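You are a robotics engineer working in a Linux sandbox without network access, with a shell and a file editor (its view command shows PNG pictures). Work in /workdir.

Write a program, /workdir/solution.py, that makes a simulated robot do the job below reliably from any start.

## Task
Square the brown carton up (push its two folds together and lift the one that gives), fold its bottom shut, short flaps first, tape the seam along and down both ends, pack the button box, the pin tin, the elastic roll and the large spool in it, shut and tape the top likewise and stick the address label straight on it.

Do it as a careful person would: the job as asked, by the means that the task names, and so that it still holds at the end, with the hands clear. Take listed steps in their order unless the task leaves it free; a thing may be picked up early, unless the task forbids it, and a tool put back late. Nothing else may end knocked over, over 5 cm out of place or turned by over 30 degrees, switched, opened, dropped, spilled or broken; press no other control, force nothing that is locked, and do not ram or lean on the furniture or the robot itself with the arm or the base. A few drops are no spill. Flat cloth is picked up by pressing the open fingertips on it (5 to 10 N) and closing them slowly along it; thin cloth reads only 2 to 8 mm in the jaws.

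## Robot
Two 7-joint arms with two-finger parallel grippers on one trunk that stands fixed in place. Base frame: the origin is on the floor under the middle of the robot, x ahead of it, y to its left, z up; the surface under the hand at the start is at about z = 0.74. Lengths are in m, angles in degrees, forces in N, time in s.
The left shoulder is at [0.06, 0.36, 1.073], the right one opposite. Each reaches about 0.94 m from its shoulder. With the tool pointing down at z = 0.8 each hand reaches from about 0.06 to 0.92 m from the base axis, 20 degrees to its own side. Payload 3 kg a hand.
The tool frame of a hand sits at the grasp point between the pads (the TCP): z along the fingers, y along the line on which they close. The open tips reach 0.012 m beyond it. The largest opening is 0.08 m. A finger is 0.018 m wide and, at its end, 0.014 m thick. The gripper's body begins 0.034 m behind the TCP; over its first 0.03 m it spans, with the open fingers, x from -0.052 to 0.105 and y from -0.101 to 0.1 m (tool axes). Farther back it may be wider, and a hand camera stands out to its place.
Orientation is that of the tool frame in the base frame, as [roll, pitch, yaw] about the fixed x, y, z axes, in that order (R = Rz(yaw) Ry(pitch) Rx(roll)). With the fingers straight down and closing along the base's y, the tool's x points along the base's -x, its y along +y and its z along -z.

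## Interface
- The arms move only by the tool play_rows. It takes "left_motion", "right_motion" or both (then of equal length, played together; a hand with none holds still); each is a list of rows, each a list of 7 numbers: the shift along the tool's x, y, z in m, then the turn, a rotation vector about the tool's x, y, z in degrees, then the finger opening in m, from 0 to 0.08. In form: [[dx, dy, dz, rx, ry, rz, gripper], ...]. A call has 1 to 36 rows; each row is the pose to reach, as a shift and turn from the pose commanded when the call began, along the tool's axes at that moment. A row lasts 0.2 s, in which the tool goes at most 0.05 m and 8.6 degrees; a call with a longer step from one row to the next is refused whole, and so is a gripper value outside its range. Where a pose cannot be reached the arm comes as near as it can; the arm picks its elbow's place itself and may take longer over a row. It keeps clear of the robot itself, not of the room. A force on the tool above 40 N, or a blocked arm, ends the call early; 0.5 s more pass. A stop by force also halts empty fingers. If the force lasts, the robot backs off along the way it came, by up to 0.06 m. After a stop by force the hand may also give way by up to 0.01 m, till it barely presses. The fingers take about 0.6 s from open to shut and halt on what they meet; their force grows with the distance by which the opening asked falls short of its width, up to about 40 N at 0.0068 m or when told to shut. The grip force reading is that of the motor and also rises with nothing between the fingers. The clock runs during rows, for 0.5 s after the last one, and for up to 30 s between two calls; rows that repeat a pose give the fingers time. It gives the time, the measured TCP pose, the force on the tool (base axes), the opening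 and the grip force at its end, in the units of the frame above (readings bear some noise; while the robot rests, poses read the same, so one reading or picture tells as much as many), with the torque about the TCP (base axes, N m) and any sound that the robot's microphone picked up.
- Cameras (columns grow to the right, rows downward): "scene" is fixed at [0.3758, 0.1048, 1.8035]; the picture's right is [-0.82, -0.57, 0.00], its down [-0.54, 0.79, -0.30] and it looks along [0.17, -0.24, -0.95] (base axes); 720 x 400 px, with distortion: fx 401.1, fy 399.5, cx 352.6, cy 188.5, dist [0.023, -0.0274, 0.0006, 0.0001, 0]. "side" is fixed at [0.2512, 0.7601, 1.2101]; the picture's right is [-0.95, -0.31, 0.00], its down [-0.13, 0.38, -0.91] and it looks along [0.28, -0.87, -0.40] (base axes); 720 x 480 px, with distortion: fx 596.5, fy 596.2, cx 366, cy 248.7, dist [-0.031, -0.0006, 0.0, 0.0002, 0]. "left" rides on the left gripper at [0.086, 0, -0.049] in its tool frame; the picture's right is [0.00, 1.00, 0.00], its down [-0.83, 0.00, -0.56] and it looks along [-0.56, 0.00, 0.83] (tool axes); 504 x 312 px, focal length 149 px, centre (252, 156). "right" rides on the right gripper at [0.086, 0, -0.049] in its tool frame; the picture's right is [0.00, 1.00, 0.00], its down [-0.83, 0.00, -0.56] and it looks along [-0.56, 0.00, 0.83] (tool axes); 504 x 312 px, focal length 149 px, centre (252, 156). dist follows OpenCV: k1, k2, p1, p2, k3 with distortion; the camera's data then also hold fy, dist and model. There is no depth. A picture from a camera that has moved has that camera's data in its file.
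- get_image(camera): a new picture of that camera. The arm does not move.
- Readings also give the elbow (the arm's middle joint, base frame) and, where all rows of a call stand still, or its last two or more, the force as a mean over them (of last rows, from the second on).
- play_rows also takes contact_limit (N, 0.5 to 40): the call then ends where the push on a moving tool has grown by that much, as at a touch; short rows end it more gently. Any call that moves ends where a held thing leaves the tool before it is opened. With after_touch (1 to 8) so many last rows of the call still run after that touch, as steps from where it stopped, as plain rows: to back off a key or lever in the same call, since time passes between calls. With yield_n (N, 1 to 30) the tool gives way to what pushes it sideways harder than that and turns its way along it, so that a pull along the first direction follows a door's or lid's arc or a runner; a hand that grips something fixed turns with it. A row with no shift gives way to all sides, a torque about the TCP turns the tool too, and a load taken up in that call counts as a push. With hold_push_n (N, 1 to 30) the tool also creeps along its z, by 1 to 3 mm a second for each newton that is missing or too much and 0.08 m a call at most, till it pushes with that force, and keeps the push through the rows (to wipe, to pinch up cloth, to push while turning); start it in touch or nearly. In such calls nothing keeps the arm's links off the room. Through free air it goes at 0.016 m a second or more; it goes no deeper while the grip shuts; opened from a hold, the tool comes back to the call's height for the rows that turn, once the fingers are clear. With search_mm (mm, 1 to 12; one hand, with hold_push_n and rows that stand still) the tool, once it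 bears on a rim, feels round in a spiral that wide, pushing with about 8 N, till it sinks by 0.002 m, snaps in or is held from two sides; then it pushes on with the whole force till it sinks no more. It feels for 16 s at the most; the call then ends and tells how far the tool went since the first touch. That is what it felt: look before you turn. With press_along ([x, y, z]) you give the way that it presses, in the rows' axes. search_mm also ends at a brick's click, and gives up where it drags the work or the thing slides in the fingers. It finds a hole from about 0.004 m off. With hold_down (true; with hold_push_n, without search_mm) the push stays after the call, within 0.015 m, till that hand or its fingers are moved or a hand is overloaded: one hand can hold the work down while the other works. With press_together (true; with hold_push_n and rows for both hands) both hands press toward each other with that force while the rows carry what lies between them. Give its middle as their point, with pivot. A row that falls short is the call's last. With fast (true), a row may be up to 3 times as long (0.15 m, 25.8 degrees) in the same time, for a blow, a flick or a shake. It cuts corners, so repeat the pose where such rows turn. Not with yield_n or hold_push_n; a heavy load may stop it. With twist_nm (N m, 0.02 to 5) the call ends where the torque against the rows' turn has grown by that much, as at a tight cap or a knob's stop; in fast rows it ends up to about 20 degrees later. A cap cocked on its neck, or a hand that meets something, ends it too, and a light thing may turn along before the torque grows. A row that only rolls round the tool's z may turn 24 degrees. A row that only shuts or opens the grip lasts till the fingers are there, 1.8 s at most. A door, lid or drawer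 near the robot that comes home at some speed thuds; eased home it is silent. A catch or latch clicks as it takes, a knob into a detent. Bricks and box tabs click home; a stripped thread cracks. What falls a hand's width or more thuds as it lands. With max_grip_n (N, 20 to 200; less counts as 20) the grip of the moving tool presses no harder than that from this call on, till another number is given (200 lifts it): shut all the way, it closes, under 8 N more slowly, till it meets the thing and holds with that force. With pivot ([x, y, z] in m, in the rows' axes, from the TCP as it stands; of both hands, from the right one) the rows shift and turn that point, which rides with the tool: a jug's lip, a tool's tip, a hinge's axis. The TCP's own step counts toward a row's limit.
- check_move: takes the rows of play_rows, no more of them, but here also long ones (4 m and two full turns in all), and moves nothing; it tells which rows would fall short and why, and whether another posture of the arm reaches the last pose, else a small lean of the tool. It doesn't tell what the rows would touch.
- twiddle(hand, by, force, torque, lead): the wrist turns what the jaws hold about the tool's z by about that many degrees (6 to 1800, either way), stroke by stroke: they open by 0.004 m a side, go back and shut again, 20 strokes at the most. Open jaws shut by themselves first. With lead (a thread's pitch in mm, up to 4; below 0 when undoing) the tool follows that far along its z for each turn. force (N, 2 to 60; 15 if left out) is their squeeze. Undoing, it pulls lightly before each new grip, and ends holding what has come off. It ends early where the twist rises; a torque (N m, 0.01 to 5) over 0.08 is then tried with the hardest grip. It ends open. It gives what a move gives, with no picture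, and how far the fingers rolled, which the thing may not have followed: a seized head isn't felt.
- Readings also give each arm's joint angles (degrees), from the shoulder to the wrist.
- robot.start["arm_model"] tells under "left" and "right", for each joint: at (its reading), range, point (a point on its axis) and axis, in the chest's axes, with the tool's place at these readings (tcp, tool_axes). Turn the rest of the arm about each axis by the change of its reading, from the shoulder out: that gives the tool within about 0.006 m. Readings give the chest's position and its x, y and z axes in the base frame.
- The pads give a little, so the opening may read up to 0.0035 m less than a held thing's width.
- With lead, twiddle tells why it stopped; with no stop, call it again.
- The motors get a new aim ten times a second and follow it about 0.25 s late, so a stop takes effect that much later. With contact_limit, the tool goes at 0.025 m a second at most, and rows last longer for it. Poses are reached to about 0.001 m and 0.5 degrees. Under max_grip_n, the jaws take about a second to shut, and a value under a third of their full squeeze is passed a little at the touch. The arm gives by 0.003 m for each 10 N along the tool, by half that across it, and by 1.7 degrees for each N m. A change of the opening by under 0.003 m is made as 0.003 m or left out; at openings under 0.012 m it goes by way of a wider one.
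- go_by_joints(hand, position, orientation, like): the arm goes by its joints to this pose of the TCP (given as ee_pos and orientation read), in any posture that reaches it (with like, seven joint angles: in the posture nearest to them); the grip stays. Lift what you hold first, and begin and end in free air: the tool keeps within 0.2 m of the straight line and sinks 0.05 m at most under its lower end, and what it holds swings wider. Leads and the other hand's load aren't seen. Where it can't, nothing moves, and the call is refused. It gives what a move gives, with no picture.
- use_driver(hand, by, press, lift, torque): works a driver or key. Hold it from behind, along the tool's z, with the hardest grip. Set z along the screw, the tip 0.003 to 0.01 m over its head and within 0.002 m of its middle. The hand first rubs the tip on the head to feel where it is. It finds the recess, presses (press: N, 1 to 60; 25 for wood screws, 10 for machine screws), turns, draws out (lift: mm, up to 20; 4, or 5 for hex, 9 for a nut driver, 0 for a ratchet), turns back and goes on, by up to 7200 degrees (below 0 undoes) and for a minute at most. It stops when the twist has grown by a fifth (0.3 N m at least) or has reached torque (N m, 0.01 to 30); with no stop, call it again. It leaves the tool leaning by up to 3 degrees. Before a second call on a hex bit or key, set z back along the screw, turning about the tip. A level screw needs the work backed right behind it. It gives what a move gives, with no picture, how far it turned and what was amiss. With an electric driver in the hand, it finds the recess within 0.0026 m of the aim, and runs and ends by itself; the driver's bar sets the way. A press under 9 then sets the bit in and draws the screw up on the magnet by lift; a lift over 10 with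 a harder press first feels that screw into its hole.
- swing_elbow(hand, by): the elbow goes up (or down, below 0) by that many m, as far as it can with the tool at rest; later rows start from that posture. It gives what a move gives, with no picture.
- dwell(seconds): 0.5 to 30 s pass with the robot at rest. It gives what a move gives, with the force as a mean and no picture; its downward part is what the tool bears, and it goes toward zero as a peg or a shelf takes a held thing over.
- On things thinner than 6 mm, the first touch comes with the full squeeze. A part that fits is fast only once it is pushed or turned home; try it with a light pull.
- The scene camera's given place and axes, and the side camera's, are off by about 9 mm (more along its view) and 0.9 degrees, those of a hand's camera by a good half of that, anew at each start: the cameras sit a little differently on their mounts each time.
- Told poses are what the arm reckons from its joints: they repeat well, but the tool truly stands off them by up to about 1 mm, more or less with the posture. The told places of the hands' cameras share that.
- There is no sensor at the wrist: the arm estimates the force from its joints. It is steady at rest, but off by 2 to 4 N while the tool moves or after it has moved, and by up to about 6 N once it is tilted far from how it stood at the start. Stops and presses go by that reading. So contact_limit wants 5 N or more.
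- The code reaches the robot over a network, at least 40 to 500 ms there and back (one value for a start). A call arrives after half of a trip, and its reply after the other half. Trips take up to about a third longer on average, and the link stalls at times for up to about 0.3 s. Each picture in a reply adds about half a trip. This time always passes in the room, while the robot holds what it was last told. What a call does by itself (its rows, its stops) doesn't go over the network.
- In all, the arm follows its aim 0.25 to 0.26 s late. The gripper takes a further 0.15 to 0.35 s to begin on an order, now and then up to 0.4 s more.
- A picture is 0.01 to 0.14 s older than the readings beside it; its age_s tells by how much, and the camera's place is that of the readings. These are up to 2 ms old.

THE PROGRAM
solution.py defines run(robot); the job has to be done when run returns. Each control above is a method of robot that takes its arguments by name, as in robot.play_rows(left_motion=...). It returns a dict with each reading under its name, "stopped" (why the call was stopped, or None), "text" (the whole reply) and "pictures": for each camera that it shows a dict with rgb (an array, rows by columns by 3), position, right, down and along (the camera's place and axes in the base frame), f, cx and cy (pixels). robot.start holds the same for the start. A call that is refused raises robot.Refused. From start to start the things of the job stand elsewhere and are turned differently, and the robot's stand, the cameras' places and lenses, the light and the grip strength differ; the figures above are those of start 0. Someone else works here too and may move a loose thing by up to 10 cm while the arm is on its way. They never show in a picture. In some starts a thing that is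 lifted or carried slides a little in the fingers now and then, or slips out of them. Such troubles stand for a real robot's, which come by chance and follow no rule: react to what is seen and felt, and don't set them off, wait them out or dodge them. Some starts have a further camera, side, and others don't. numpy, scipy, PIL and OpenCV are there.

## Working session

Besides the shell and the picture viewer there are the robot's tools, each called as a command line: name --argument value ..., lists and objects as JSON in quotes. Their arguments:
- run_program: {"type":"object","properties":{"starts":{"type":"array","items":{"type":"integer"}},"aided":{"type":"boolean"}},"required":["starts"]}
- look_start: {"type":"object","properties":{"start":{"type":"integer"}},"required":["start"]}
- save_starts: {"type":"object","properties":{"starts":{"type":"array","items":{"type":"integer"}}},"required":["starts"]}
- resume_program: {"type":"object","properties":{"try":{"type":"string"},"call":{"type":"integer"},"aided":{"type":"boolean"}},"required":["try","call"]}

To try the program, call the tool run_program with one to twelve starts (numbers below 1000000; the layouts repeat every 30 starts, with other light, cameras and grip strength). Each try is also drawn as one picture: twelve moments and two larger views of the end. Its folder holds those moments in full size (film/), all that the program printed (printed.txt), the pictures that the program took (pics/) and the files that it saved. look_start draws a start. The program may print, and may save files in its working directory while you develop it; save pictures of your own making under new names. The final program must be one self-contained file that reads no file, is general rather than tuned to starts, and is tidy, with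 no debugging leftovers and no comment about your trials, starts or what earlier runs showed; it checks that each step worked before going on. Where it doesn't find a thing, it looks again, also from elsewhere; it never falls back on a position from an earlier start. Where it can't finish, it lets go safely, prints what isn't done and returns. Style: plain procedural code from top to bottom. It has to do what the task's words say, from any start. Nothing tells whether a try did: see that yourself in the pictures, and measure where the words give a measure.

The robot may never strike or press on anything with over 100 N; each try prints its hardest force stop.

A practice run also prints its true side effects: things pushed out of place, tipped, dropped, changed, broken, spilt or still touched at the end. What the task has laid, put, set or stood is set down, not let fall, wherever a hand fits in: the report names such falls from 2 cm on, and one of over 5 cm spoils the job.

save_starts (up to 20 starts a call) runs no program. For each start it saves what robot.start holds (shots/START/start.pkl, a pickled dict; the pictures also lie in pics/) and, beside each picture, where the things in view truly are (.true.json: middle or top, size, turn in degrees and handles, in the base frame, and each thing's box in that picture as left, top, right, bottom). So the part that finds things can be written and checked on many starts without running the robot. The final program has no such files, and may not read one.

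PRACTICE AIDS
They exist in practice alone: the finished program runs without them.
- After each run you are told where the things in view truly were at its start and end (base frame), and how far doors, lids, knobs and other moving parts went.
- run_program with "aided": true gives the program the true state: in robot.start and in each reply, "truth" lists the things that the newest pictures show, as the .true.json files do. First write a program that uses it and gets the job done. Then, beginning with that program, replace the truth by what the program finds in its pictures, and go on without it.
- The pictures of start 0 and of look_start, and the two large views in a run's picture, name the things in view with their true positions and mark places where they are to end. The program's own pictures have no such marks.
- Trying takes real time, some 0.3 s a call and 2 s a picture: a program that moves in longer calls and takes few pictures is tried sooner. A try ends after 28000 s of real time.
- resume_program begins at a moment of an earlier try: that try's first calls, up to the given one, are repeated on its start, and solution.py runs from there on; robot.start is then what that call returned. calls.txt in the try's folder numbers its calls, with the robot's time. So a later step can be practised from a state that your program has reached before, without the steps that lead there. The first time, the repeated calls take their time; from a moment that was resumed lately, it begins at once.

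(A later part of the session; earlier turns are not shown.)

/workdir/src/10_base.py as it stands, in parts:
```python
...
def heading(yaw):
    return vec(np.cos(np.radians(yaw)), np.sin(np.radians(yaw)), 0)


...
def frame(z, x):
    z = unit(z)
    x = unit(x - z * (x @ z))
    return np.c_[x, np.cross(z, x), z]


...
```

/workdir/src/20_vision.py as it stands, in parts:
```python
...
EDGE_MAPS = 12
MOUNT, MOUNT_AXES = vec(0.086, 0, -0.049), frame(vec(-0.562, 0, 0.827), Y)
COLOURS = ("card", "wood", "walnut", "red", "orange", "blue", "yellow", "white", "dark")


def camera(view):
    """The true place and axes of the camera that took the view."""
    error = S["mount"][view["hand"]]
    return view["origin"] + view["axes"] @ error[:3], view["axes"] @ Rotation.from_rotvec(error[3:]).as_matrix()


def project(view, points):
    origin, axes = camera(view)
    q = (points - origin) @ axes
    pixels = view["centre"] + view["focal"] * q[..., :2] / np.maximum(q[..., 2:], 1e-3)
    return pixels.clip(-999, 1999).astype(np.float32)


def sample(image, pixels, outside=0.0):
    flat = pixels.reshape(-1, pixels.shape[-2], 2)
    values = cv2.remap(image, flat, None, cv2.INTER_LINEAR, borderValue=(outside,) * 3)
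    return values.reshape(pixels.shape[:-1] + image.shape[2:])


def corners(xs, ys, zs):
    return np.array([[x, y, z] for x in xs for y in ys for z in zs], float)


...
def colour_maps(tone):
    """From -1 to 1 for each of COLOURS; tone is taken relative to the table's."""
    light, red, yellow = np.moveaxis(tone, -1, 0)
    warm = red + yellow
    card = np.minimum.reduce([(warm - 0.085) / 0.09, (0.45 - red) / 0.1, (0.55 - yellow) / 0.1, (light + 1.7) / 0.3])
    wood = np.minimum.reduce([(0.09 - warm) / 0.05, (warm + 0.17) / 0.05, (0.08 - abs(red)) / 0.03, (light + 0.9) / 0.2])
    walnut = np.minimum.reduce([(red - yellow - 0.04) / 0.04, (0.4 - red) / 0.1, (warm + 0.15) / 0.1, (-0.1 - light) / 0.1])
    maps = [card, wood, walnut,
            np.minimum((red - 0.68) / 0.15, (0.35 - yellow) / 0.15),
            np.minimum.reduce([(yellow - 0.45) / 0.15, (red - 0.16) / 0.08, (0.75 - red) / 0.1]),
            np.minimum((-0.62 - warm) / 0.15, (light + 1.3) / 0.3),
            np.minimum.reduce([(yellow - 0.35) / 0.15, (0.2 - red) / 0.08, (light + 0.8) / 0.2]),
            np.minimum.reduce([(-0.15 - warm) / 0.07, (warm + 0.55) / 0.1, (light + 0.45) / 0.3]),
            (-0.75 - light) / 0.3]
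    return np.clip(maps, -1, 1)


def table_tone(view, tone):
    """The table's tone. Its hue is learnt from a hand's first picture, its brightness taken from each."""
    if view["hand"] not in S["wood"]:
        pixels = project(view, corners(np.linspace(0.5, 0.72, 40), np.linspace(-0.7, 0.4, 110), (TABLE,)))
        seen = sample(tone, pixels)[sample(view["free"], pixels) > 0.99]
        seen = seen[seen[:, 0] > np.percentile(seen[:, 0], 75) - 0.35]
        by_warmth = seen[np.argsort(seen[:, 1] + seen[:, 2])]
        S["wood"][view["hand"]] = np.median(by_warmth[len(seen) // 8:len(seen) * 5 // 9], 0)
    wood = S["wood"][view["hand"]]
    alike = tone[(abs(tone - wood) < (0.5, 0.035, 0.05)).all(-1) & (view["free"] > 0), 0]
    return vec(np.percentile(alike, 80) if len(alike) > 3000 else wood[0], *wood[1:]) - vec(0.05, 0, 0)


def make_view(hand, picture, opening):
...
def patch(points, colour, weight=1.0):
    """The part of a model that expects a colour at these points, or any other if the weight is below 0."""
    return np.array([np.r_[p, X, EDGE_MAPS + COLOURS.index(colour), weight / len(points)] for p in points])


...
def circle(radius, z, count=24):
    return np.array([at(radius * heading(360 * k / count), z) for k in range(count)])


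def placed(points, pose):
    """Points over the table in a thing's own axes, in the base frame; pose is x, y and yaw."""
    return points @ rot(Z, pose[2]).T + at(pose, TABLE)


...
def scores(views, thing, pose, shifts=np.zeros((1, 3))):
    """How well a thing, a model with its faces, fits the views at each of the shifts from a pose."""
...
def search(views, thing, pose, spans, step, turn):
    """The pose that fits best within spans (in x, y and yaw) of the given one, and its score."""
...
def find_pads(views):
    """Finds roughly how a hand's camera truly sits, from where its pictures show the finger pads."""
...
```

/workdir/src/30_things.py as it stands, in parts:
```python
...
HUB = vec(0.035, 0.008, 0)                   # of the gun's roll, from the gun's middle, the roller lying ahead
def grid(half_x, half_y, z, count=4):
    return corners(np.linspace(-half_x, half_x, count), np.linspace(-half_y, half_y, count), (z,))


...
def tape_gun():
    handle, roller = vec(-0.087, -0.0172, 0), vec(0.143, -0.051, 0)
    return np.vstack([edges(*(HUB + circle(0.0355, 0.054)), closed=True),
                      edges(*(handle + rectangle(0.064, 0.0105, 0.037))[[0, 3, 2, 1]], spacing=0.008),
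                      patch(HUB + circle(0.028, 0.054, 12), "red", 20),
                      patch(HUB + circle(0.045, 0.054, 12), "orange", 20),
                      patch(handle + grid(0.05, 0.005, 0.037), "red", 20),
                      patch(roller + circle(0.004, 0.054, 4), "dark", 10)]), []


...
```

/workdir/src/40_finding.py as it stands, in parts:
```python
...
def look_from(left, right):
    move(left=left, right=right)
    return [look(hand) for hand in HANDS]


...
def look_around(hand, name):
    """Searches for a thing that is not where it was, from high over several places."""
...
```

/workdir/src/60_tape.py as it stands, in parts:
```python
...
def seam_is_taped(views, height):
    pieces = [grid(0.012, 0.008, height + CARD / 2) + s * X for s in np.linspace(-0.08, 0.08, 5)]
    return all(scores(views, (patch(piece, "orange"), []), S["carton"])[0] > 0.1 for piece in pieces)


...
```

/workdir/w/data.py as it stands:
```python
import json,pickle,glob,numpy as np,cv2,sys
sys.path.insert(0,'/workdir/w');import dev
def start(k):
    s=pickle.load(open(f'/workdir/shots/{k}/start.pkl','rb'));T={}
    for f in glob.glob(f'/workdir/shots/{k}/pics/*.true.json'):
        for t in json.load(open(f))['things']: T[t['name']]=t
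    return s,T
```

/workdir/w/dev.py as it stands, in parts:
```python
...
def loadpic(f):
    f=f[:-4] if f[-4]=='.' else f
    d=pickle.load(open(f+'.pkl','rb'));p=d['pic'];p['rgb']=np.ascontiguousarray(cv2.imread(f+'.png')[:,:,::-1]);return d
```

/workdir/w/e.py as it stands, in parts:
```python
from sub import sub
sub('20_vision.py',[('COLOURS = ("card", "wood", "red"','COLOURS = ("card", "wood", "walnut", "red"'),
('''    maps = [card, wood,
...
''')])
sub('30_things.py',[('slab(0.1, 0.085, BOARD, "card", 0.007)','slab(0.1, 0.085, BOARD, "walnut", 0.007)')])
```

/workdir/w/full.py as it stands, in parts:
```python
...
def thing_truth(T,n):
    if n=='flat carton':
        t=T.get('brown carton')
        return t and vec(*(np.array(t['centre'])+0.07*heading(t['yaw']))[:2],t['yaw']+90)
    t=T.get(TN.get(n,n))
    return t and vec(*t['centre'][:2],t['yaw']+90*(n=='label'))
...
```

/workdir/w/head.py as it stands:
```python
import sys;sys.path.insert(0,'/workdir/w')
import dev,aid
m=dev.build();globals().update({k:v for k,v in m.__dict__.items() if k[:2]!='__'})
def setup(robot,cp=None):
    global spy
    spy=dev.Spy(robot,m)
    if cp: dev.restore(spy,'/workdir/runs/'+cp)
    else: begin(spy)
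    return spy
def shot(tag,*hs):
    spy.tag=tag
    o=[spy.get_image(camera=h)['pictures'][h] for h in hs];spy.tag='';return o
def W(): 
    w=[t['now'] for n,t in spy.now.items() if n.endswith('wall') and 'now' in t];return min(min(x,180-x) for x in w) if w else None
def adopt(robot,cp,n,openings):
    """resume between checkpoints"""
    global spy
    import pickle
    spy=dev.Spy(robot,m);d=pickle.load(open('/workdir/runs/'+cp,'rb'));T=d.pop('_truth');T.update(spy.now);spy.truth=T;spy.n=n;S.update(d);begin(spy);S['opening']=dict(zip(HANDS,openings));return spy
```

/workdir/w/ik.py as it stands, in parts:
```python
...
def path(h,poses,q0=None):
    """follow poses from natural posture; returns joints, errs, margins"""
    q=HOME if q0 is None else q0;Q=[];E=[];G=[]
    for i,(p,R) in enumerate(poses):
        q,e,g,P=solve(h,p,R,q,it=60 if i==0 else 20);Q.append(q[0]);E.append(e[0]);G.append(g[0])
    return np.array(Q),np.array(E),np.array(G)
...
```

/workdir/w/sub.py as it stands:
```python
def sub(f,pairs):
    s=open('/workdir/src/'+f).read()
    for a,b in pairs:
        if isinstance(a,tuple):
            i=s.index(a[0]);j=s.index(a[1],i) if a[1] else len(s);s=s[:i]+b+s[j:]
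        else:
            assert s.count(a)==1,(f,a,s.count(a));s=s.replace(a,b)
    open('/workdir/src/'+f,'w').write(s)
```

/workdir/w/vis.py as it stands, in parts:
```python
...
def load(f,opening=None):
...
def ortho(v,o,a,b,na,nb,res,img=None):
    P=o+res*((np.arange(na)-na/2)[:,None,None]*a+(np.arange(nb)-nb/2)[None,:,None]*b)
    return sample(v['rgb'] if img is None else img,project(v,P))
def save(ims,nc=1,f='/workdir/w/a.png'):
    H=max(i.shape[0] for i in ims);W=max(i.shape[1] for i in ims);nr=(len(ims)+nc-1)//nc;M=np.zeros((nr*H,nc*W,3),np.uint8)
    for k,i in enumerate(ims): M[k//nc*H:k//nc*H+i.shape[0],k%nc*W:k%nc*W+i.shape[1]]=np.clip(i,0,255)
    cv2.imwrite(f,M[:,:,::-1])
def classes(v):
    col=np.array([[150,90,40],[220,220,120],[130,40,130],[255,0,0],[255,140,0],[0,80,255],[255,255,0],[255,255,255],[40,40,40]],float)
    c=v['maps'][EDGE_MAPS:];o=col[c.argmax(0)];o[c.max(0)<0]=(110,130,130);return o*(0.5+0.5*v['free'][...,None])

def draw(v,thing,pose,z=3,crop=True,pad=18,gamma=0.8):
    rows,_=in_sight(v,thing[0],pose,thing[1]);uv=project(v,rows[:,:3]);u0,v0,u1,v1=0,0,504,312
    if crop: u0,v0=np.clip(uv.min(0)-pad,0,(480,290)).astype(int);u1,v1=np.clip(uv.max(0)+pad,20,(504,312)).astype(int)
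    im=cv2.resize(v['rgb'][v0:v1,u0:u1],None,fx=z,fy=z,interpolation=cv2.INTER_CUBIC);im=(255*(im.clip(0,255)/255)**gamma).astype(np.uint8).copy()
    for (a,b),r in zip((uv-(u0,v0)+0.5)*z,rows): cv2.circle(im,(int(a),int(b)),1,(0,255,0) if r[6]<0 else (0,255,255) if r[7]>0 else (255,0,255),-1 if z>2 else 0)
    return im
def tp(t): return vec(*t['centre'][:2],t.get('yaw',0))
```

```bash
cd /workdir; grep -n "tape_seam\|roll:" runs/086_start32/log.txt | sed 's/ j\[[^]]*\] e[0-9.]*//g; s/ B[blrf]=[0-9]*//g; s/ W[blrf]=[0-9]*//g' | awk -F'#' '$2+0>340' | head -8 | cut -c1-230; echo;  grep -n "tape_seam\|roll:" runs/086_start39/log.txt | sed 's/ j\[[^]]*\] e[0-9.]*//g; s/ B[blrf]=[0-9]*//g; s/ W[blrf]=[0-9]*//g' | awk -F'#' '$2+0>340' | head -6 | cut -c1-230; tail -3 runs/086_start32/printed.txt
```

```text
348:#357 t=753 tape_seam:1126 R[ 0.542 -0.399 1.08 ] F[ 2 0 -4] w21.8  C[0.628,-0.137,0.792] -6/90 Tb=90 Tf=90 Tl=90 Tr=90 ~gun[0.579,-0.4,1.097]/0/90
349:#358 t=758 tape_seam:1127 R[ 0.843 -0.232 0.953] F[ 2 -2 -4] w21.8  C[0.628,-0.137,0.792] -6/90 Tb=90 Tf=90 Tl=90 Tr=90 ~gun[0.845,-0.232,0.912]/172/90
350:#359 t=760 roll:1115 R[ 0.844 -0.232 0.939] F[ 6 -2 -4] w22.5 !! heard: rip, snap, rip C[0.628,-0.137,0.792] -6/90 Tb=90 Tf=90 Tl=90 Tr=90 ~gun[0.843,-0.233,0.897]/173/90
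351:#360 t=761 roll:1115 R[ 0.844 -0.232 0.957] F[ 6 -2 -5] w22.7 !! heard: snap, rip C[0.628,-0.137,0.792] -6/90 Tb=90 Tf=90 Tl=90 Tr=90 ~gun[0.843,-0.233,0.915]/173/90
352:#361 t=763 roll:1115 R[ 0.844 -0.232 0.98 ] F[ 6 -2 -6] w22.7 !! heard: rip C[0.628,-0.137,0.792] -6/90 Tb=90 Tf=90 Tl=90 Tr=90 ~gun[0.843,-0.233,0.937]/173/90
353:#362 t=770 tape_seam:1129 R[ 0.75 -0.221 1.04 ] F[ 2 0 -3] w21.8 !! heard: rip C[0.628,-0.137,0.792] -6/90 Tb=90 Tf=90 Tl=90 Tr=90 ~gun[0.767,-0.223,1.001]/108/90
354:#363 t=772 roll:1115 R[ 0.742 -0.22 1.039] F[ 1 0 -3] w21.8  C[0.628,-0.137,0.792] -6/90 Tb=90 Tf=90 Tl=90 Tr=90 ~gun[0.76,-0.223,1.0]/118/90
355:#364 t=772 roll:1118 R[ 0.742 -0.22 1.038] F[ 1 0 -3] w21.8  C[0.628,-0.137,0.792] -6/90 Tb=90 Tf=90 Tl=90 Tr=90

402:#415 t=851 tape_seam:1126 R[ 0.542 -0.402 1.08 ] F[ 2 -2 -4] w22.0  C[0.633,-0.136,0.792] -7/90 Tb=90 Tf=90 Tl=90 Tr=90 ~gun[0.581,-0.401,1.097]/0/90
403:#416 t=855 tape_seam:1127 R[ 0.851 -0.236 0.954] F[ 0 -1 -5] w22.0  C[0.633,-0.136,0.792] -7/90 Tb=90 Tf=90 Tl=90 Tr=90 ~gun[0.853,-0.235,0.912]/172/90
404:#417 t=857 roll:1115 R[ 0.852 -0.237 0.939] F[ 5 -1 -3] w22.0 !! heard: rip C[0.633,-0.136,0.792] -7/90 Tb=90 Tf=90 Tl=90 Tr=90 ~gun[0.849,-0.235,0.897]/172/90
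405:#418 t=859 roll:1115 R[ 0.852 -0.236 0.957] F[ 4 -2 -7] w22.0 !! heard: rip C[0.633,-0.136,0.792] -7/90 Tb=90 Tf=90 Tl=90 Tr=90 ~gun[0.849,-0.235,0.915]/172/90
406:#419 t=861 roll:1115 R[ 0.852 -0.236 0.979] F[ 5 -2 -6] w22.0 !! heard: rip C[0.633,-0.136,0.792] -7/90 Tb=90 Tf=90 Tl=90 Tr=90 ~gun[0.849,-0.234,0.936]/172/90
407:#420 t=867 tape_seam:1129 R[ 0.759 -0.224 1.04 ] F[ 0 -2 -4] w22.0  C[0.633,-0.136,0.792] -7/90 Tb=90 Tf=90 Tl=90 Tr=90 ~gun[0.776,-0.225,1.001]/88/90
cps {1: 15, 2: 45, 3: 58, 4: 107, 5: 155, 6: 176, 7: 263, 8: 297, 9: 346, 10: 392, 11: 424} t=911
```

```bash
cd /workdir; ls runs/086_start32/p1[01]*still* runs/086_start32/p00*; python - <<'E'
import sys;sys.path.insert(0,'/workdir/w')
from vis import *
fs=sorted(glob.glob('runs/086_start32/p1[01]*_r_still*.png'))
ims=[]
for f in fs[:2]:
    v=load(f);g=S['tape gun']
    a,b=heading(g[2]),heading(g[2]+90)
    im=ortho(v,at(g,TABLE+0.04),-b,a,330,760,0.0005)
    ims.append((255*(im.clip(0,255)/255)**0.7))
    ims.append(cv2.resize(v['rgb'],None,fx=1.5,fy=1.5))
save(ims,2)
E
```

```text
runs/086_start32/p002_l_look_from.pkl
runs/086_start32/p002_l_look_from.png
runs/086_start32/p003_r_look_from.pkl
runs/086_start32/p003_r_look_from.png
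runs/086_start32/p005_l_look_from.pkl
runs/086_start32/p005_l_look_from.png
runs/086_start32/p006_r_look_from.pkl
runs/086_start32/p006_r_look_from.png
runs/086_start32/p008_l_look_from.pkl
runs/086_start32/p008_l_look_from.png
runs/086_start32/p009_r_look_from.pkl
runs/086_start32/p009_r_look_from.png
runs/086_start32/p110_r_still_there.pkl
runs/086_start32/p110_r_still_there.png
runs/086_start32/p112_r_still_there.pkl
runs/086_start32/p112_r_still_there.png
```

View /workdir/w/a.png

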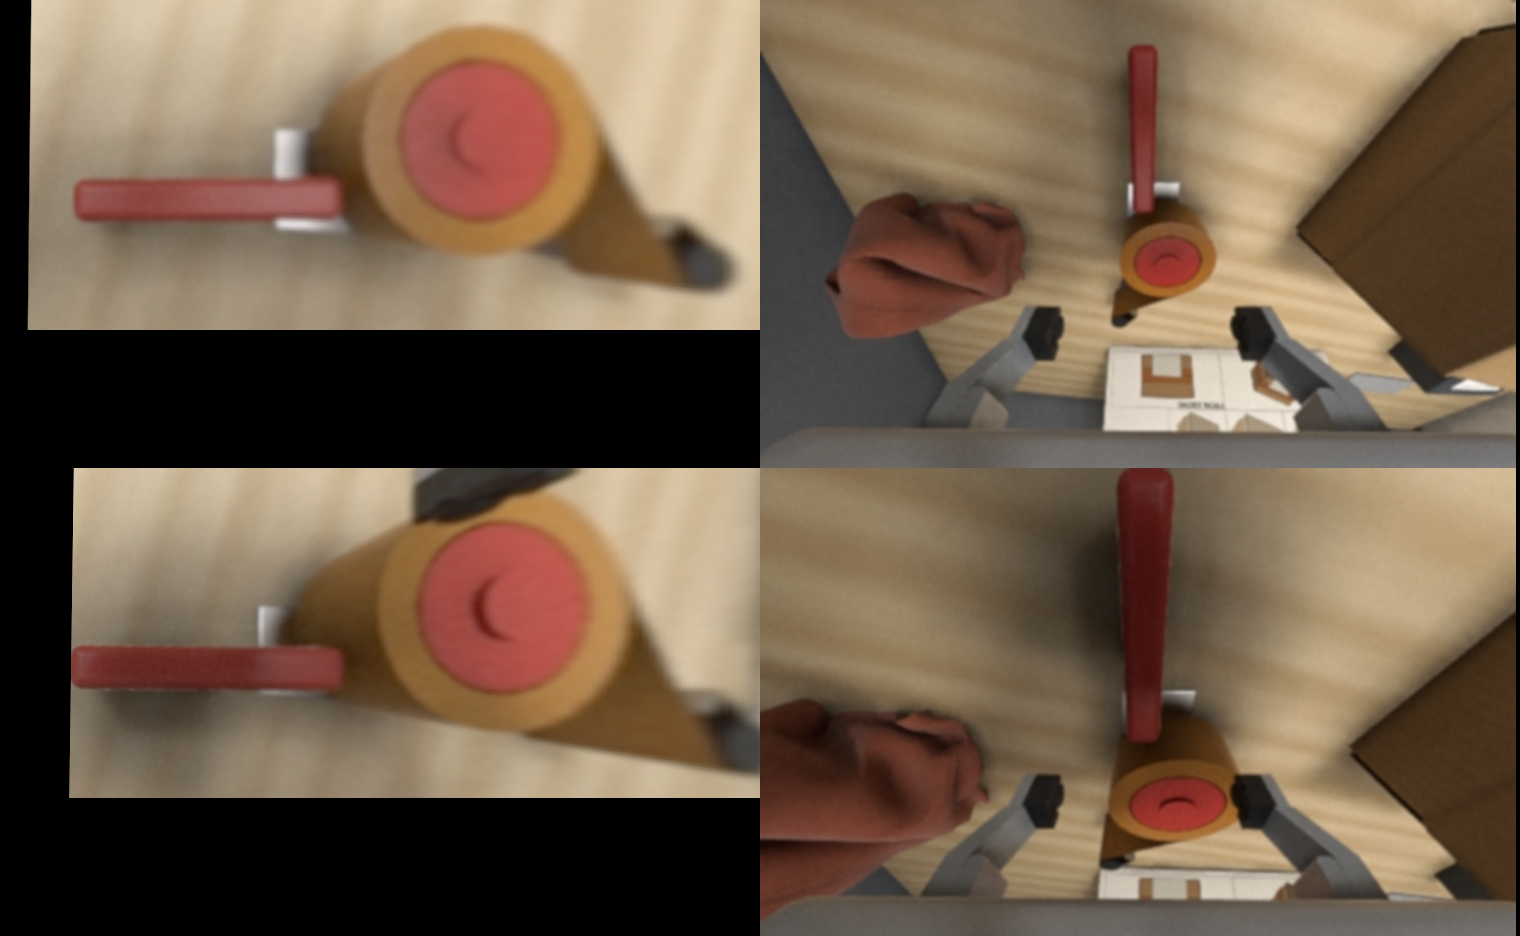

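```bash
cd /workdir; for d in runs/087*; do echo "${d##*start}: $(grep -h RES $d/log.txt | sed 's/RES //; s/, /,/g' | awk '{if(NF>3)printf "%s; ",$0; else printf ". "}')"; done; grep -h "left the tool" runs/086_start{32,39}/log.txt runs/084_start0/log.txt | grep "item\|into" | sed 's/ j\[[^]]*\] e[0-9.]*//g; s/!!.*one//; s/ [BWT][blrf]=[-0-9]*//g' | cut -c1-200
```

```text
32: . box d10 f20 slid@0[0,-1,-1,4]; . . . box d10 f40 slid@0[0,0,1,4]; . . spool d22 f40 LOST@2 0 z0.768; box d10 f20 slid@0[0,1,0,4]; . . . box d10 f40 slid@0[0,-1,0,4]; . roll d10 f40 LOST@4 0 z0.76; spool d22 f40 LOST@1 0 z0.768; 
33: . . . . . . . . . . . . . . tin d6 f40 slid@2[-1,0,3,0]; . . 
39: . . . roll d10 f20 LOST@3 0 z0.76; . . . . . . . . . . . . . 
#209 t=453 take_item:1244 L[0.705 0.223 0.79 ] F[ 0 1 -3] w37.6  C[0.602,-0.098,0.792] -1/90
#254 t=539 let_into_carton:1259 L[0.602 0.072 0.941] F[0 1 0] w30.2  C[0.602,-0.098,0.792] -1/90 ~spool[0.655,0.125,0.772]/114/83
#204 t=432 take_item:1244 R[0.597 0.082 0.795] F[0 0 1] w41.4  C[0.6,-0.185,0.792] 0/90 ~box[0.596,0.1,0.76]/-87/0
#219 t=455 let_into_carton:1259 R[0.597 0.078 0.908] F[ 0 -1 1] w24.3  C[0.6,-0.185,0.792] 0/90 ~box[0.579,0.02,0.769]/-90/26
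#282 t=580 let_into_carton:1259 R[0.685 0.101 0.894] F[0 0 1] w41.0  C[0.6,-0.184,0.792] -1/90 ~roll[0.683,0.102,0.76]/-89/0
```

```bash
cd /workdir; for k in 34 35 37 41 32 39; do echo "$k: $(grep -h "let_into_carton" runs/086_start$k/log.txt | python -c "
import sys,re
o=[]
for l in sys.stdin:
    m=re.search(r'let_into_carton:(\d+) [LR]\[([^]]*)\] F\[([^]]*)\]',l);q=re.findall(r'~(\w+)\[([^]]*)\]/(-?\d+)/(\d+)',l)
    z=float(m.group(2).split()[2])
    if z<0.82: o.append('%.3f F%s '%(z,m.group(3).split()[2])+' '.join(n+p.split(',')[2]+'/'+t for n,p,y,t in q))
print('; '.join(o))")"; done
```

```text
34: 0.811 F2 box0.797/1; 0.811 F1 box0.759/0; 0.811 F2 tin0.799/0; 0.811 F0 tin0.757/0; 0.810 F0 roll0.796/1; 0.811 F2 roll0.756/0; 0.811 F1 spool0.78/0; 0.811 F2 box0.759/0 roll0.756/0 spool0.772/0 tin0.757/0
35: 0.811 F-1 box0.797/0; 0.810 F-1 box0.759/0; 0.811 F0 tin0.797/3; 0.811 F0 tin0.757/0; 0.810 F-1 roll0.796/0; 0.810 F1 box0.759/0 roll0.756/0; 0.810 F1 spool0.78/0; 0.810 F0 spool0.772/0
37: 0.811 F0 box0.796/2; 0.811 F0 box0.759/0; 0.810 F1 tin0.798/0; 0.810 F0 tin0.757/0; 0.811 F0 roll0.796/0; 0.811 F0 roll0.756/0; 0.811 F0 spool0.781/0; 0.811 F1 roll0.756/0 spool0.771/0 tin0.757/0
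41: 0.810 F2 box0.797/0; 0.811 F2 box0.759/0; 0.811 F2 tin0.798/0; 0.811 F1 tin0.757/0; 0.810 F2 roll0.796/0; 0.810 F3 roll0.756/0; 0.810 F2 spool0.78/0; 0.810 F1 spool0.772/0
32: 0.811 F1 box0.797/8; 0.811 F0 box0.759/0; 0.811 F3 tin0.799/0; 0.811 F2 tin0.757/0; 0.811 F2 roll0.797/0; 0.811 F3 roll0.756/0
39: 0.812 F2 box0.807/24; 0.812 F1 box0.759/0; 0.810 F4 tin0.799/8; 0.810 F3 tin0.757/0; 0.809 F0 roll0.796/1; 0.809 F2 roll0.769/36
```

```bash
cd /workdir; python - <<'E'
import sys;sys.path.insert(0,'/workdir/w')
from vis import *
fs=sorted(glob.glob('runs/086_start32/p25*look_around.png'))+sorted(glob.glob('runs/086_start32/p26*look_around.png'))
print(fs)
ims=[]
for f in fs[:2]:
    v=load(f);t=v['truth']['large spool'];print(t)
    ims+=[cv2.resize(v['rgb'],None,fx=1.6,fy=1.6),cv2.resize(classes(v),None,fx=1.6,fy=1.6,interpolation=0)]
save(ims,2)
E
```

```text
['runs/086_start32/p257_l_look_around.png', 'runs/086_start32/p259_l_look_around.png']
{'name': 'large spool', 'centre': [0.656, 0.125, 0.768], 'size': [0.04, 0.04, 0.056], 'yaw': 117.0, 'tilt': 90, 'foot_top_z': [0.741, 0.795]}
{'name': 'large spool', 'centre': [0.656, 0.125, 0.768], 'size': [0.04, 0.04, 0.056], 'yaw': 117.0, 'tilt': 90, 'foot_top_z': [0.741, 0.795]}
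```

View /workdir/w/a.png

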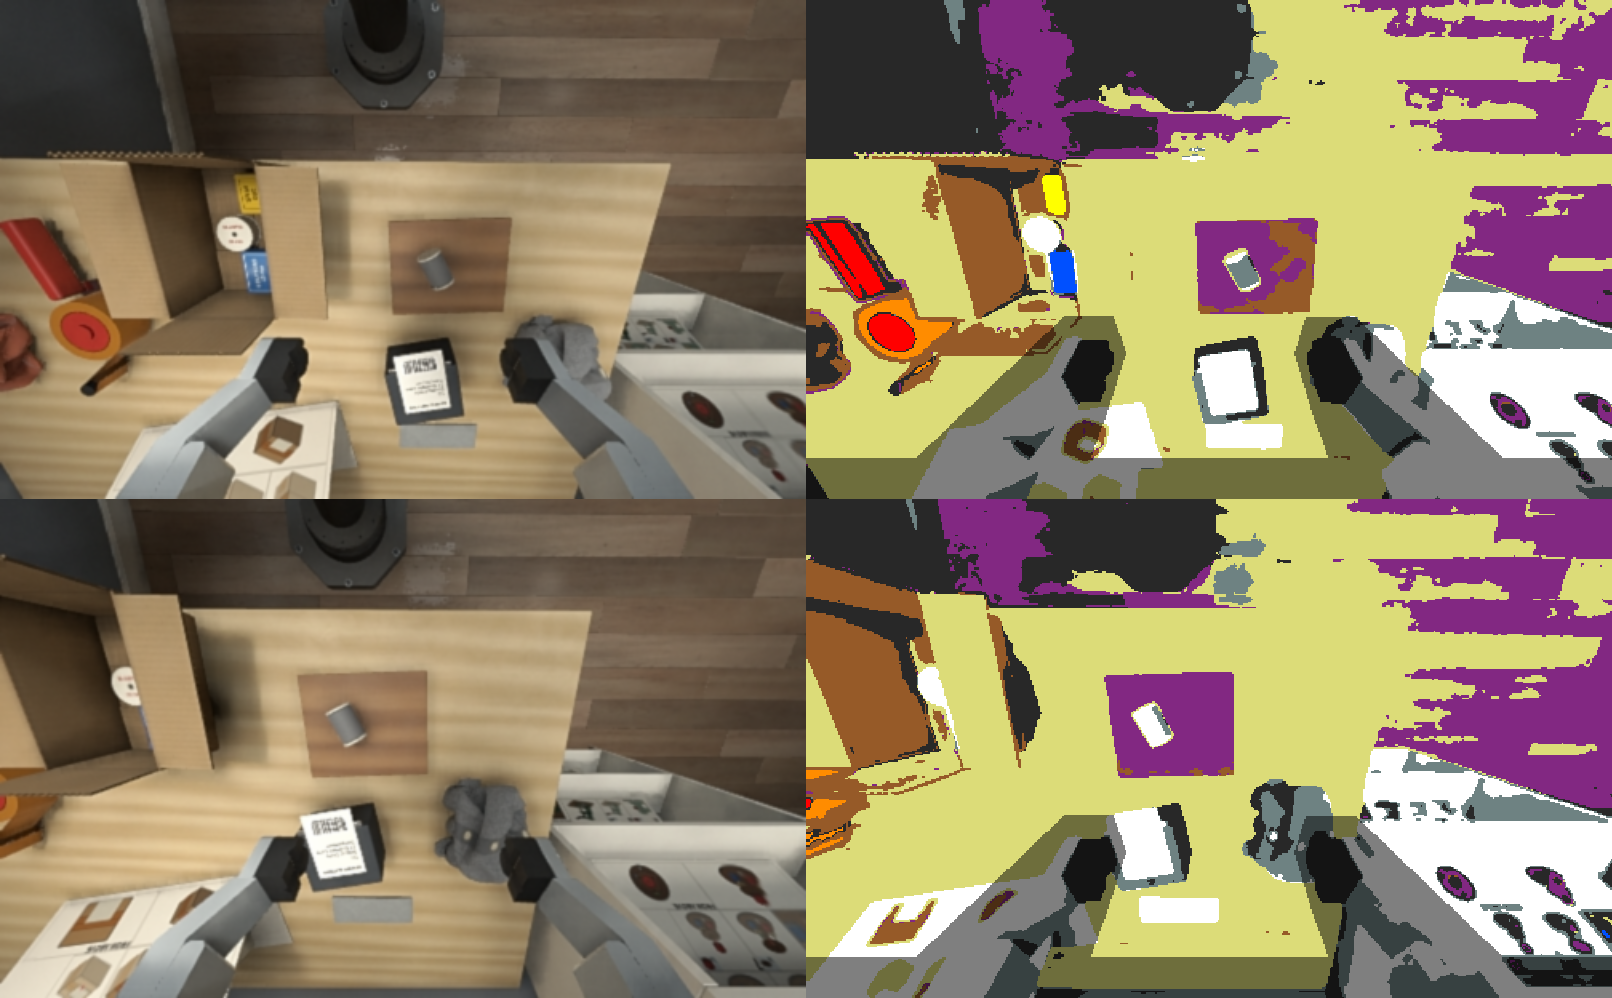

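```bash
cd /workdir; grep -n "left the tool" runs/086_start33/log.txt | tail -1 | sed 's/ j\[[^]]*\] e[0-9.]*//g; s/ [BWT][blrf]=[-0-9]*//g'| cut -c1-260; python - <<'E'
import sys;sys.path.insert(0,'/workdir/w')
from vis import *
fs=sorted(glob.glob('runs/086_start33/p*look_around.png'))
ims=[]
for f in fs[:3]:
    v=load(f);t=v['truth']['red tape gun'];print(t,S['tape gun'])
    ims+=[draw(v,THINGS['tape gun'],tp(t),z=1,crop=False),classes(v)]
save(ims[::2]+ims[1::2],3)
E
```

```text
175:#180 t=391 tape_seam:1126 R[ 0.548 -0.455 0.928] F[0 1 0] w0.0 !! heard: thud | stopped in row 4 (right hand): the held thing left the tool; the commanded pose is now the measured one C[0.578,-0.141,0.861] -175/90
{'name': 'red tape gun', 'centre': [0.595, -0.443, 0.868], 'size': [0.307, 0.125, 0.058], 'yaw': 26.0, 'tilt': 0, 'foot_top_z': [0.839, 0.898], 'handles': [[0.519, -0.5, 0.869]]} [ 0.598  -0.4411 26.1837]
{'name': 'red tape gun', 'centre': [0.595, -0.443, 0.868], 'size': [0.307, 0.125, 0.058], 'yaw': 26.0, 'tilt': 0, 'foot_top_z': [0.839, 0.898], 'handles': [[0.519, -0.5, 0.869]]} [ 0.598  -0.4411 26.1837]
{'name': 'red tape gun', 'centre': [0.595, -0.443, 0.868], 'size': [0.307, 0.125, 0.058], 'yaw': 26.0, 'tilt': 0, 'foot_top_z': [0.839, 0.898], 'handles': [[0.519, -0.5, 0.869]]} [ 0.598  -0.4411 26.1837]
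```

View /workdir/w/a.png

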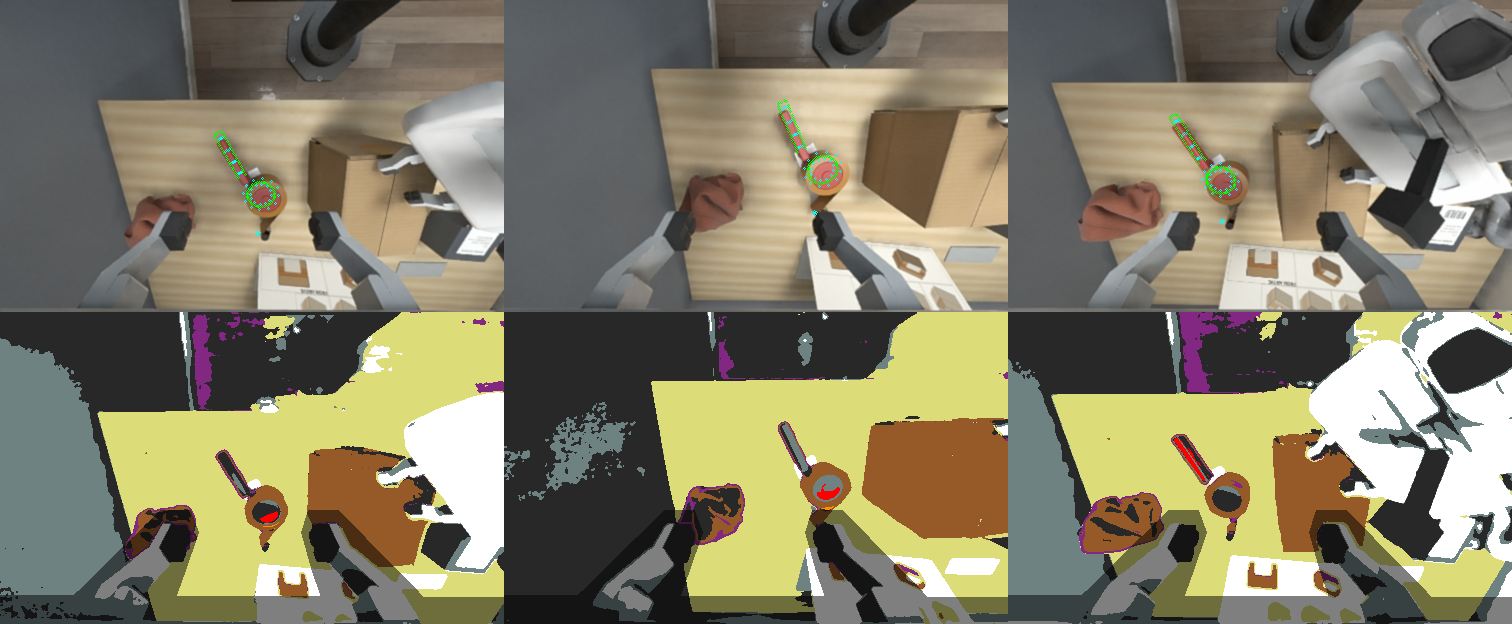

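```bash
cd /workdir; cat > w/t1.py <<'E'
import sys;sys.path.insert(0,'/workdir/w')
from vis import *
handle=vec(-0.087,-0.0172,0)
parts={'handle':handle+grid(0.05,0.005,0.037),'hub':HUB+circle(0.027,0.054,12),'roll':HUB+circle(0.045,0.054,12)}
for d in sorted(glob.glob('runs/08[46]_start*')):
    fs=sorted(glob.glob(d+'/p*_r_look_from.png'))[:4]+sorted(glob.glob(d+'/p*_r_still_there.png'))[:2]+sorted(glob.glob(d+'/p*_r_look_around.png'))[:3]
    if not fs: continue
    R={k:[] for k in parts}
    mounts=[dev.loadpic(f).get('mount') for f in sorted(glob.glob(d+'/p*.png'))[-1:]]
    for f in fs:
        v=load(f);S['mount']=mounts[0];t=v['truth'].get('red tape gun')
        if not t or t['centre'][2]>0.78: continue
        for k,p in parts.items():
            px=project(v,placed(p,tp(t)));ok=sample(v['free'],px)>0.99
            if ok.sum()>5: R[k].append(np.median(sample(v['tone'],px)[ok],0))
    print(d[5:],' '.join(f"{k}: r{np.min(a,0)[1]:.2f}/{np.median(a,0)[1]:.2f} y{np.min(a,0)[2]:.2f}/{np.median(a,0)[2]:.2f}/{np.max(a,0)[2]:.2f}" for k,a in R.items() if a))
E
python w/t1.py
```

```text
084_start0 handle: r0.57/0.78 y-0.22/-0.16/-0.10 hub: r0.65/0.88 y-0.21/-0.15/-0.04 roll: r0.26/0.30 y0.36/0.52/0.66
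084_start1 handle: r0.62/0.64 y-0.19/-0.19/-0.16 hub: r0.77/0.85 y-0.17/-0.16/-0.14 roll: r0.30/0.30 y0.47/0.52/0.55
084_start16 handle: r0.67/0.77 y-0.18/-0.17/-0.15 hub: r0.55/0.91 y-0.21/-0.13/-0.07 roll: r0.22/0.30 y0.16/0.51/0.61
084_start20 handle: r0.60/0.80 y-0.20/-0.15/-0.12 hub: r0.70/0.84 y-0.18/-0.14/-0.11 roll: r0.28/0.30 y0.44/0.52/0.68
084_start21 handle: r0.58/0.61 y-0.18/-0.18/-0.16 hub: r0.71/0.79 y-0.16/-0.15/-0.12 roll: r0.29/0.30 y0.44/0.50/0.52
084_start28 handle: r0.54/0.73 y-0.17/-0.15/-0.12 hub: r0.68/0.80 y-0.15/-0.12/-0.11 roll: r0.28/0.31 y0.35/0.52/0.65
084_start6 handle: r0.60/0.80 y-0.20/-0.14/-0.13 hub: r0.66/0.93 y-0.18/-0.12/-0.10 roll: r0.26/0.32 y0.34/0.57/0.67
084_start7 handle: r0.59/0.70 y-0.19/-0.15/-0.08 hub: r0.68/0.82 y-0.18/-0.14/-0.08 roll: r0.27/0.30 y0.41/0.51/0.67
086_start32 handle: r0.64/0.83 y-0.19/-0.14/-0.11 hub: r0.69/0.81 y-0.17/-0.14/-0.12 roll: r0.28/0.30 y0.25/0.46/0.52
086_start33 handle: r0.58/0.74 y-0.21/-0.17/-0.17 hub: r0.67/0.77 y-0.20/-0.17/-0.13 roll: r0.25/0.28 y0.28/0.43/0.45
086_start34 handle: r0.54/0.56 y-0.20/-0.19/-0.18 hub: r0.62/0.73 y-0.20/-0.19/-0.14 roll: r0.24/0.28 y0.28/0.41/0.42
086_start35 handle: r0.51/0.52 y-0.18/-0.18/-0.08 hub: r0.72/0.83 y-0.17/-0.15/-0.11 roll: r0.28/0.28 y0.43/0.48/0.54
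086_start36 handle: r0.56/0.74 y-0.20/-0.15/-0.11 hub: r0.65/0.86 y-0.18/-0.13/-0.10 roll: r0.26/0.30 y0.32/0.51/0.67
086_start37 handle: r0.58/0.79 y-0.18/-0.12/-0.11 hub: r0.68/0.91 y-0.16/-0.10/0.03 roll: r0.28/0.31 y0.37/0.56/0.67
086_start39 handle: r0.56/0.59 y-0.20/-0.20/-0.14 hub: r0.68/0.77 y-0.19/-0.17/-0.16 roll: r0.24/0.28 y0.27/0.43/0.59
086_start41 handle: r0.55/0.77 y-0.22/-0.16/-0.13 hub: r0.67/0.80 y-0.20/-0.17/-0.10 roll: r0.22/0.28 y0.21/0.38/0.49
086_start43 handle: r0.70/0.78 y-0.16/-0.15/-0.12 hub: r0.68/0.91 y-0.18/-0.12/-0.10 roll: r0.24/0.30 y0.28/0.54/0.63
086_start46 handle: r0.73/0.78 y-0.18/-0.17/-0.14 hub: r0.58/0.91 y-0.18/-0.13/-0.08 roll: r0.22/0.30 y0.25/0.54/0.65
```

```bash
cd /workdir; cp -r src old/src_087; cat w/surv.py; cat > /tmp/e1.py <<'E'
import sys;sys.path.insert(0,'/workdir/w')
from sub import sub
sub('20_vision.py',[
('COLOURS = ("card", "wood", "walnut", "red", "orange", "blue", "yellow", "white", "dark")\n',''),
('''MOUNT, MOUNT_AXES = vec(0.086, 0, -0.049), frame(vec(-0.562, 0, 0.827), Y)
''','''MOUNT, MOUNT_AXES = vec(0.086, 0, -0.049), frame(vec(-0.562, 0, 0.827), Y)

# Each colour's limits, relative to the table's tone: the measure, the limit and the margin inside it.
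LIGHT, RED, YELLOW, WARM, ROSY = vec(1, 0, 0), vec(0, 1, 0), vec(0, 0, 1), vec(0, 1, 1), vec(0, 1, -1)
COLOURS = {"card": ((WARM, 0.085, 0.09), (RED, 0.45, -0.1), (YELLOW, 0.55, -0.1), (LIGHT, -1.7, 0.3)),
           "wood": ((WARM, 0.09, -0.05), (WARM, -0.17, 0.05), (RED, 0.08, -0.03), (RED, -0.08, 0.03),
                    (LIGHT, -0.9, 0.2)),
           "walnut": ((ROSY, 0.04, 0.04), (RED, 0.4, -0.1), (WARM, -0.15, 0.1), (LIGHT, -0.1, -0.1)),
           "red": ((RED, 0.4, 0.12), (YELLOW, 0.2, -0.15)),
           "amber": ((RED, 0.15, 0.06), (RED, 0.5, -0.1), (YELLOW, 0.12, 0.1)),
           "tape": ((YELLOW, 0.45, 0.15), (RED, 0.16, 0.08), (RED, 0.75, -0.1)),
           "blue": ((WARM, -0.62, -0.15), (LIGHT, -1.3, 0.3)),
           "yellow": ((YELLOW, 0.35, 0.15), (RED, 0.2, -0.08), (LIGHT, -0.8, 0.2)),
           "white": ((WARM, -0.15, -0.07), (WARM, -0.55, 0.1), (LIGHT, -0.45, 0.3)),
           "grey": ((WARM, -0.13, -0.07), (WARM, -0.62, 0.1), (LIGHT, -1.3, 0.3)),
           "dark": ((LIGHT, -0.75, -0.3),)}
'''),
(('    light, red, yellow = np.moveaxis(tone, -1, 0)\n    warm','\n\ndef table_tone'),
'''    return np.clip([np.min([(tone @ measure - limit) / margin for measure, limit, margin in limits], 0)
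                    for limits in COLOURS.values()], -1, 1)
'''),
('EDGE_MAPS + COLOURS.index(colour), weight','map_of(colour), weight'),
('def table_tone(view, tone):','''def map_of(colour):
    return EDGE_MAPS + list(COLOURS).index(colour)


def table_tone(view, tone):'''),
])
sub('30_things.py',[
('patch(HUB + circle(0.045, 0.054, 12), "orange", 20),','patch(HUB + circle(0.045, 0.054, 12), "amber", 20),'),
('''                      patch(handle + grid(0.05, 0.005, 0.037), "red", 20),
''','''                      patch(handle + grid(0.05, 0.005, 0.037), "red", 20),
                      patch(handle + corners((-0.05, -0.02, 0.01), (-0.035, 0.035), (0.025,)), "red", -10),
'''),
])
sub('60_tape.py',[('patch(piece, "orange")','patch(piece, "tape")')])
E
python /tmp/e1.py; sed -i 's/col=np.array(\[\[150,90,40\],\[220,220,120\],\[130,40,130\],\[255,0,0\],\[255,140,0\],\[0,80,255\],\[255,255,0\],\[255,255,255\],\[40,40,40\]\],float)/col=np.array([[150,90,40],[220,220,120],[130,40,130],[255,0,0],[200,120,40],[255,140,0],[0,80,255],[255,255,0],[255,255,255],[170,190,210],[40,40,40]],float)/' w/vis.py
(python w/surv.py 0 80 > w/s0.txt &  python w/surv.py 1 80 > w/s1.txt; wait); cat w/s0.txt w/s1.txt | cut -c1-200
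```

```text
"""offline regression of the survey's search"""
from vis import *
import full,time
seen=set();runs=[]
for run in sorted(glob.glob('/workdir/runs/*'))[::-1]:
    fs=sorted(glob.glob(run+'/p00*look_from.pkl'))[:6];k=run.split('start')[1]
    if len(fs)==6 and k not in seen and int(run.split('/')[-1][:3])>=int(sys.argv[2]): seen.add(k);runs.append((k,fs))
for k,fs in runs[int(sys.argv[1])::2]:
    S['wood']={};S['mount']={h:np.zeros(6) for h in HANDS};ds=[dev.loadpic(f) for f in fs];T=ds[-1]['truth'];t0=time.time()
    views=[make_view(d['hand'],d['pic'],0.08) for d in ds]
    for hand in HANDS: find_pads([v for v in views if v['hand']==hand])
    o=['e%.3f'%search(views, table_edge(), vec(0.4, -0.15, 0), (0.16, 0, 0), 0.002, 1)[0][0]]
    for name,thing in THINGS.items():
        pose, spans = AREAS.get(name) or (S["board"], spans_of(name, 0.13, 90))
        S[name],sc=find(views,thing,pose,spans);t=full.thing_truth(T,name)
        e=np.hypot(*(S[name]-t)[:2])*1e3 if t is not None else -1
        o.append('%s%02d%s'%(name.split()[-1][:3],sc*100,'' if 0<=e<6 else '(%d)'%e))
    print(k,*o,'%ds'%(time.time()-t0),flush=True)
46 e0.388 car53 gun71 lab68 boa54 box71 tin64 rol78 spo80 6s
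41 e0.390 car48(-1) gun67 lab58 boa52 box66 tin51 rol72 spo71 6s
37 e0.494 car54 gun69 lab53 boa56 box65 tin63 rol64 spo70 5s
35 e0.440 car52 gun67(-1) lab48 boa48 box62 tin47 rol58 spo60 5s
33 e0.388 car46 gun59 lab50 boa45(6) box65 tin61 rol58 spo61(6) 5s
7 e0.490 car56 gun69(-1) lab53 boa54 box62 tin62 rol68 spo68 5s
28 e0.290 car52 gun74 lab63 boa52 box70 tin58 rol77 spo78 5s
20 e0.292 car56 gun69 lab59 boa51 box64 tin56 rol75 spo78 5s
1 e0.486 car62 gun71(-1) lab48 boa52 box66 tin66 rol62 spo68 6s
2 e0.490 car55 gun71 lab51 boa49 box63 tin61 rol75 spo75 6s
43 e0.340 car47 gun76 lab55 boa49 box65 tin54 rol68 spo70 6s
39 e0.488 car45(7) gun62(-1) lab49 boa46 box57(6) tin51 rol53 spo53 6s
36 e0.286 car53 gun75 lab44 boa50 box58 tin64 rol61 spo73 5s
34 e0.438 car55 gun78(-1) lab56 boa56 box67 tin65 rol73 spo70 5s
32 e0.490 car50 gun66 lab44 boa43 box60 tin60 rol57 spo52 5s
6 e0.290 car57 gun77 lab59 boa57 box66 tin68 rol79 spo81 5s
21 e0.392 car57 gun75(-1) lab56 boa53 box54 tin57 rol69 spo77 5s
16 e0.390 car47 gun64 lab55 boa24(31) box60 tin50 rol65 spo66 6s
0 e0.390 car53 gun76(6) lab54 boa55 box73 tin68 rol78 spo74 5s
17 e0.390 car51 gun68 lab49 boa56 box69 tin64 rol76 spo71 5s
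```

```bash
cd /workdir; python - <<'E'
import sys;sys.path.insert(0,'/workdir/w')
from vis import *
import full
fs=sorted(glob.glob('runs/084_start16/p00*look_from.pkl'))[:6]
S['wood']={};S['mount']={h:np.zeros(6) for h in HANDS};ds=[dev.loadpic(f) for f in fs];T=ds[-1]['truth']
views=[make_view(d['hand'],d['pic'],0.08) for d in ds]
for hand in HANDS: find_pads([v for v in views if v['hand']==hand])
b=full.thing_truth(T,'board');ims=[];cl=[]
for v in views:
    px=project(v,placed(rim(0.093,0.078,BOARD),b));t=sample(v['tone'],px)[sample(v['free'],px)>0.99]
    print(v['hand'],len(t),np.percentile(t,(15,50,85),axis=0).T.round(2).tolist() if len(t) else '',scores([v],THINGS['board'],b).round(2))
    ims.append(ortho(v,at(b,TABLE+BOARD),-X,-Y,280,280,0.0012));cl.append(ortho(v,at(b,TABLE+BOARD),-X,-Y,280,280,0.0012,classes(v).astype(np.float32)))
save(ims+cl,6)
print(S['wood'])
E
```

```text
left 16 [[-0.71, -0.55, -0.22], [-0.15, 0.11, 0.14], [-0.31, 0.01, 0.05]] [0.39]
right 16 [[-0.63, -0.45, -0.2], [-0.25, 0.09, 0.16], [-0.42, 0.04, 0.09]] [0.33]
left 16 [[-0.51, -0.36, -0.31], [0.0, 0.09, 0.11], [-0.14, -0.02, 0.03]] [0.53]
right 16 [[-0.55, -0.38, -0.07], [-0.04, 0.07, 0.16], [-0.21, 0.03, 0.08]] [0.29]
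left 16 [[-0.55, -0.39, -0.26], [0.01, 0.07, 0.12], [-0.17, -0.02, 0.02]] [0.48]
right 16 [[-0.55, -0.4, -0.25], [-0.18, 0.08, 0.16], [-0.35, 0.04, 0.08]] [0.35]
{'left': array([4.9717, 0.1609, 0.3108], dtype=float32), 'right': array([4.9433, 0.1545, 0.2924], dtype=float32)}
```

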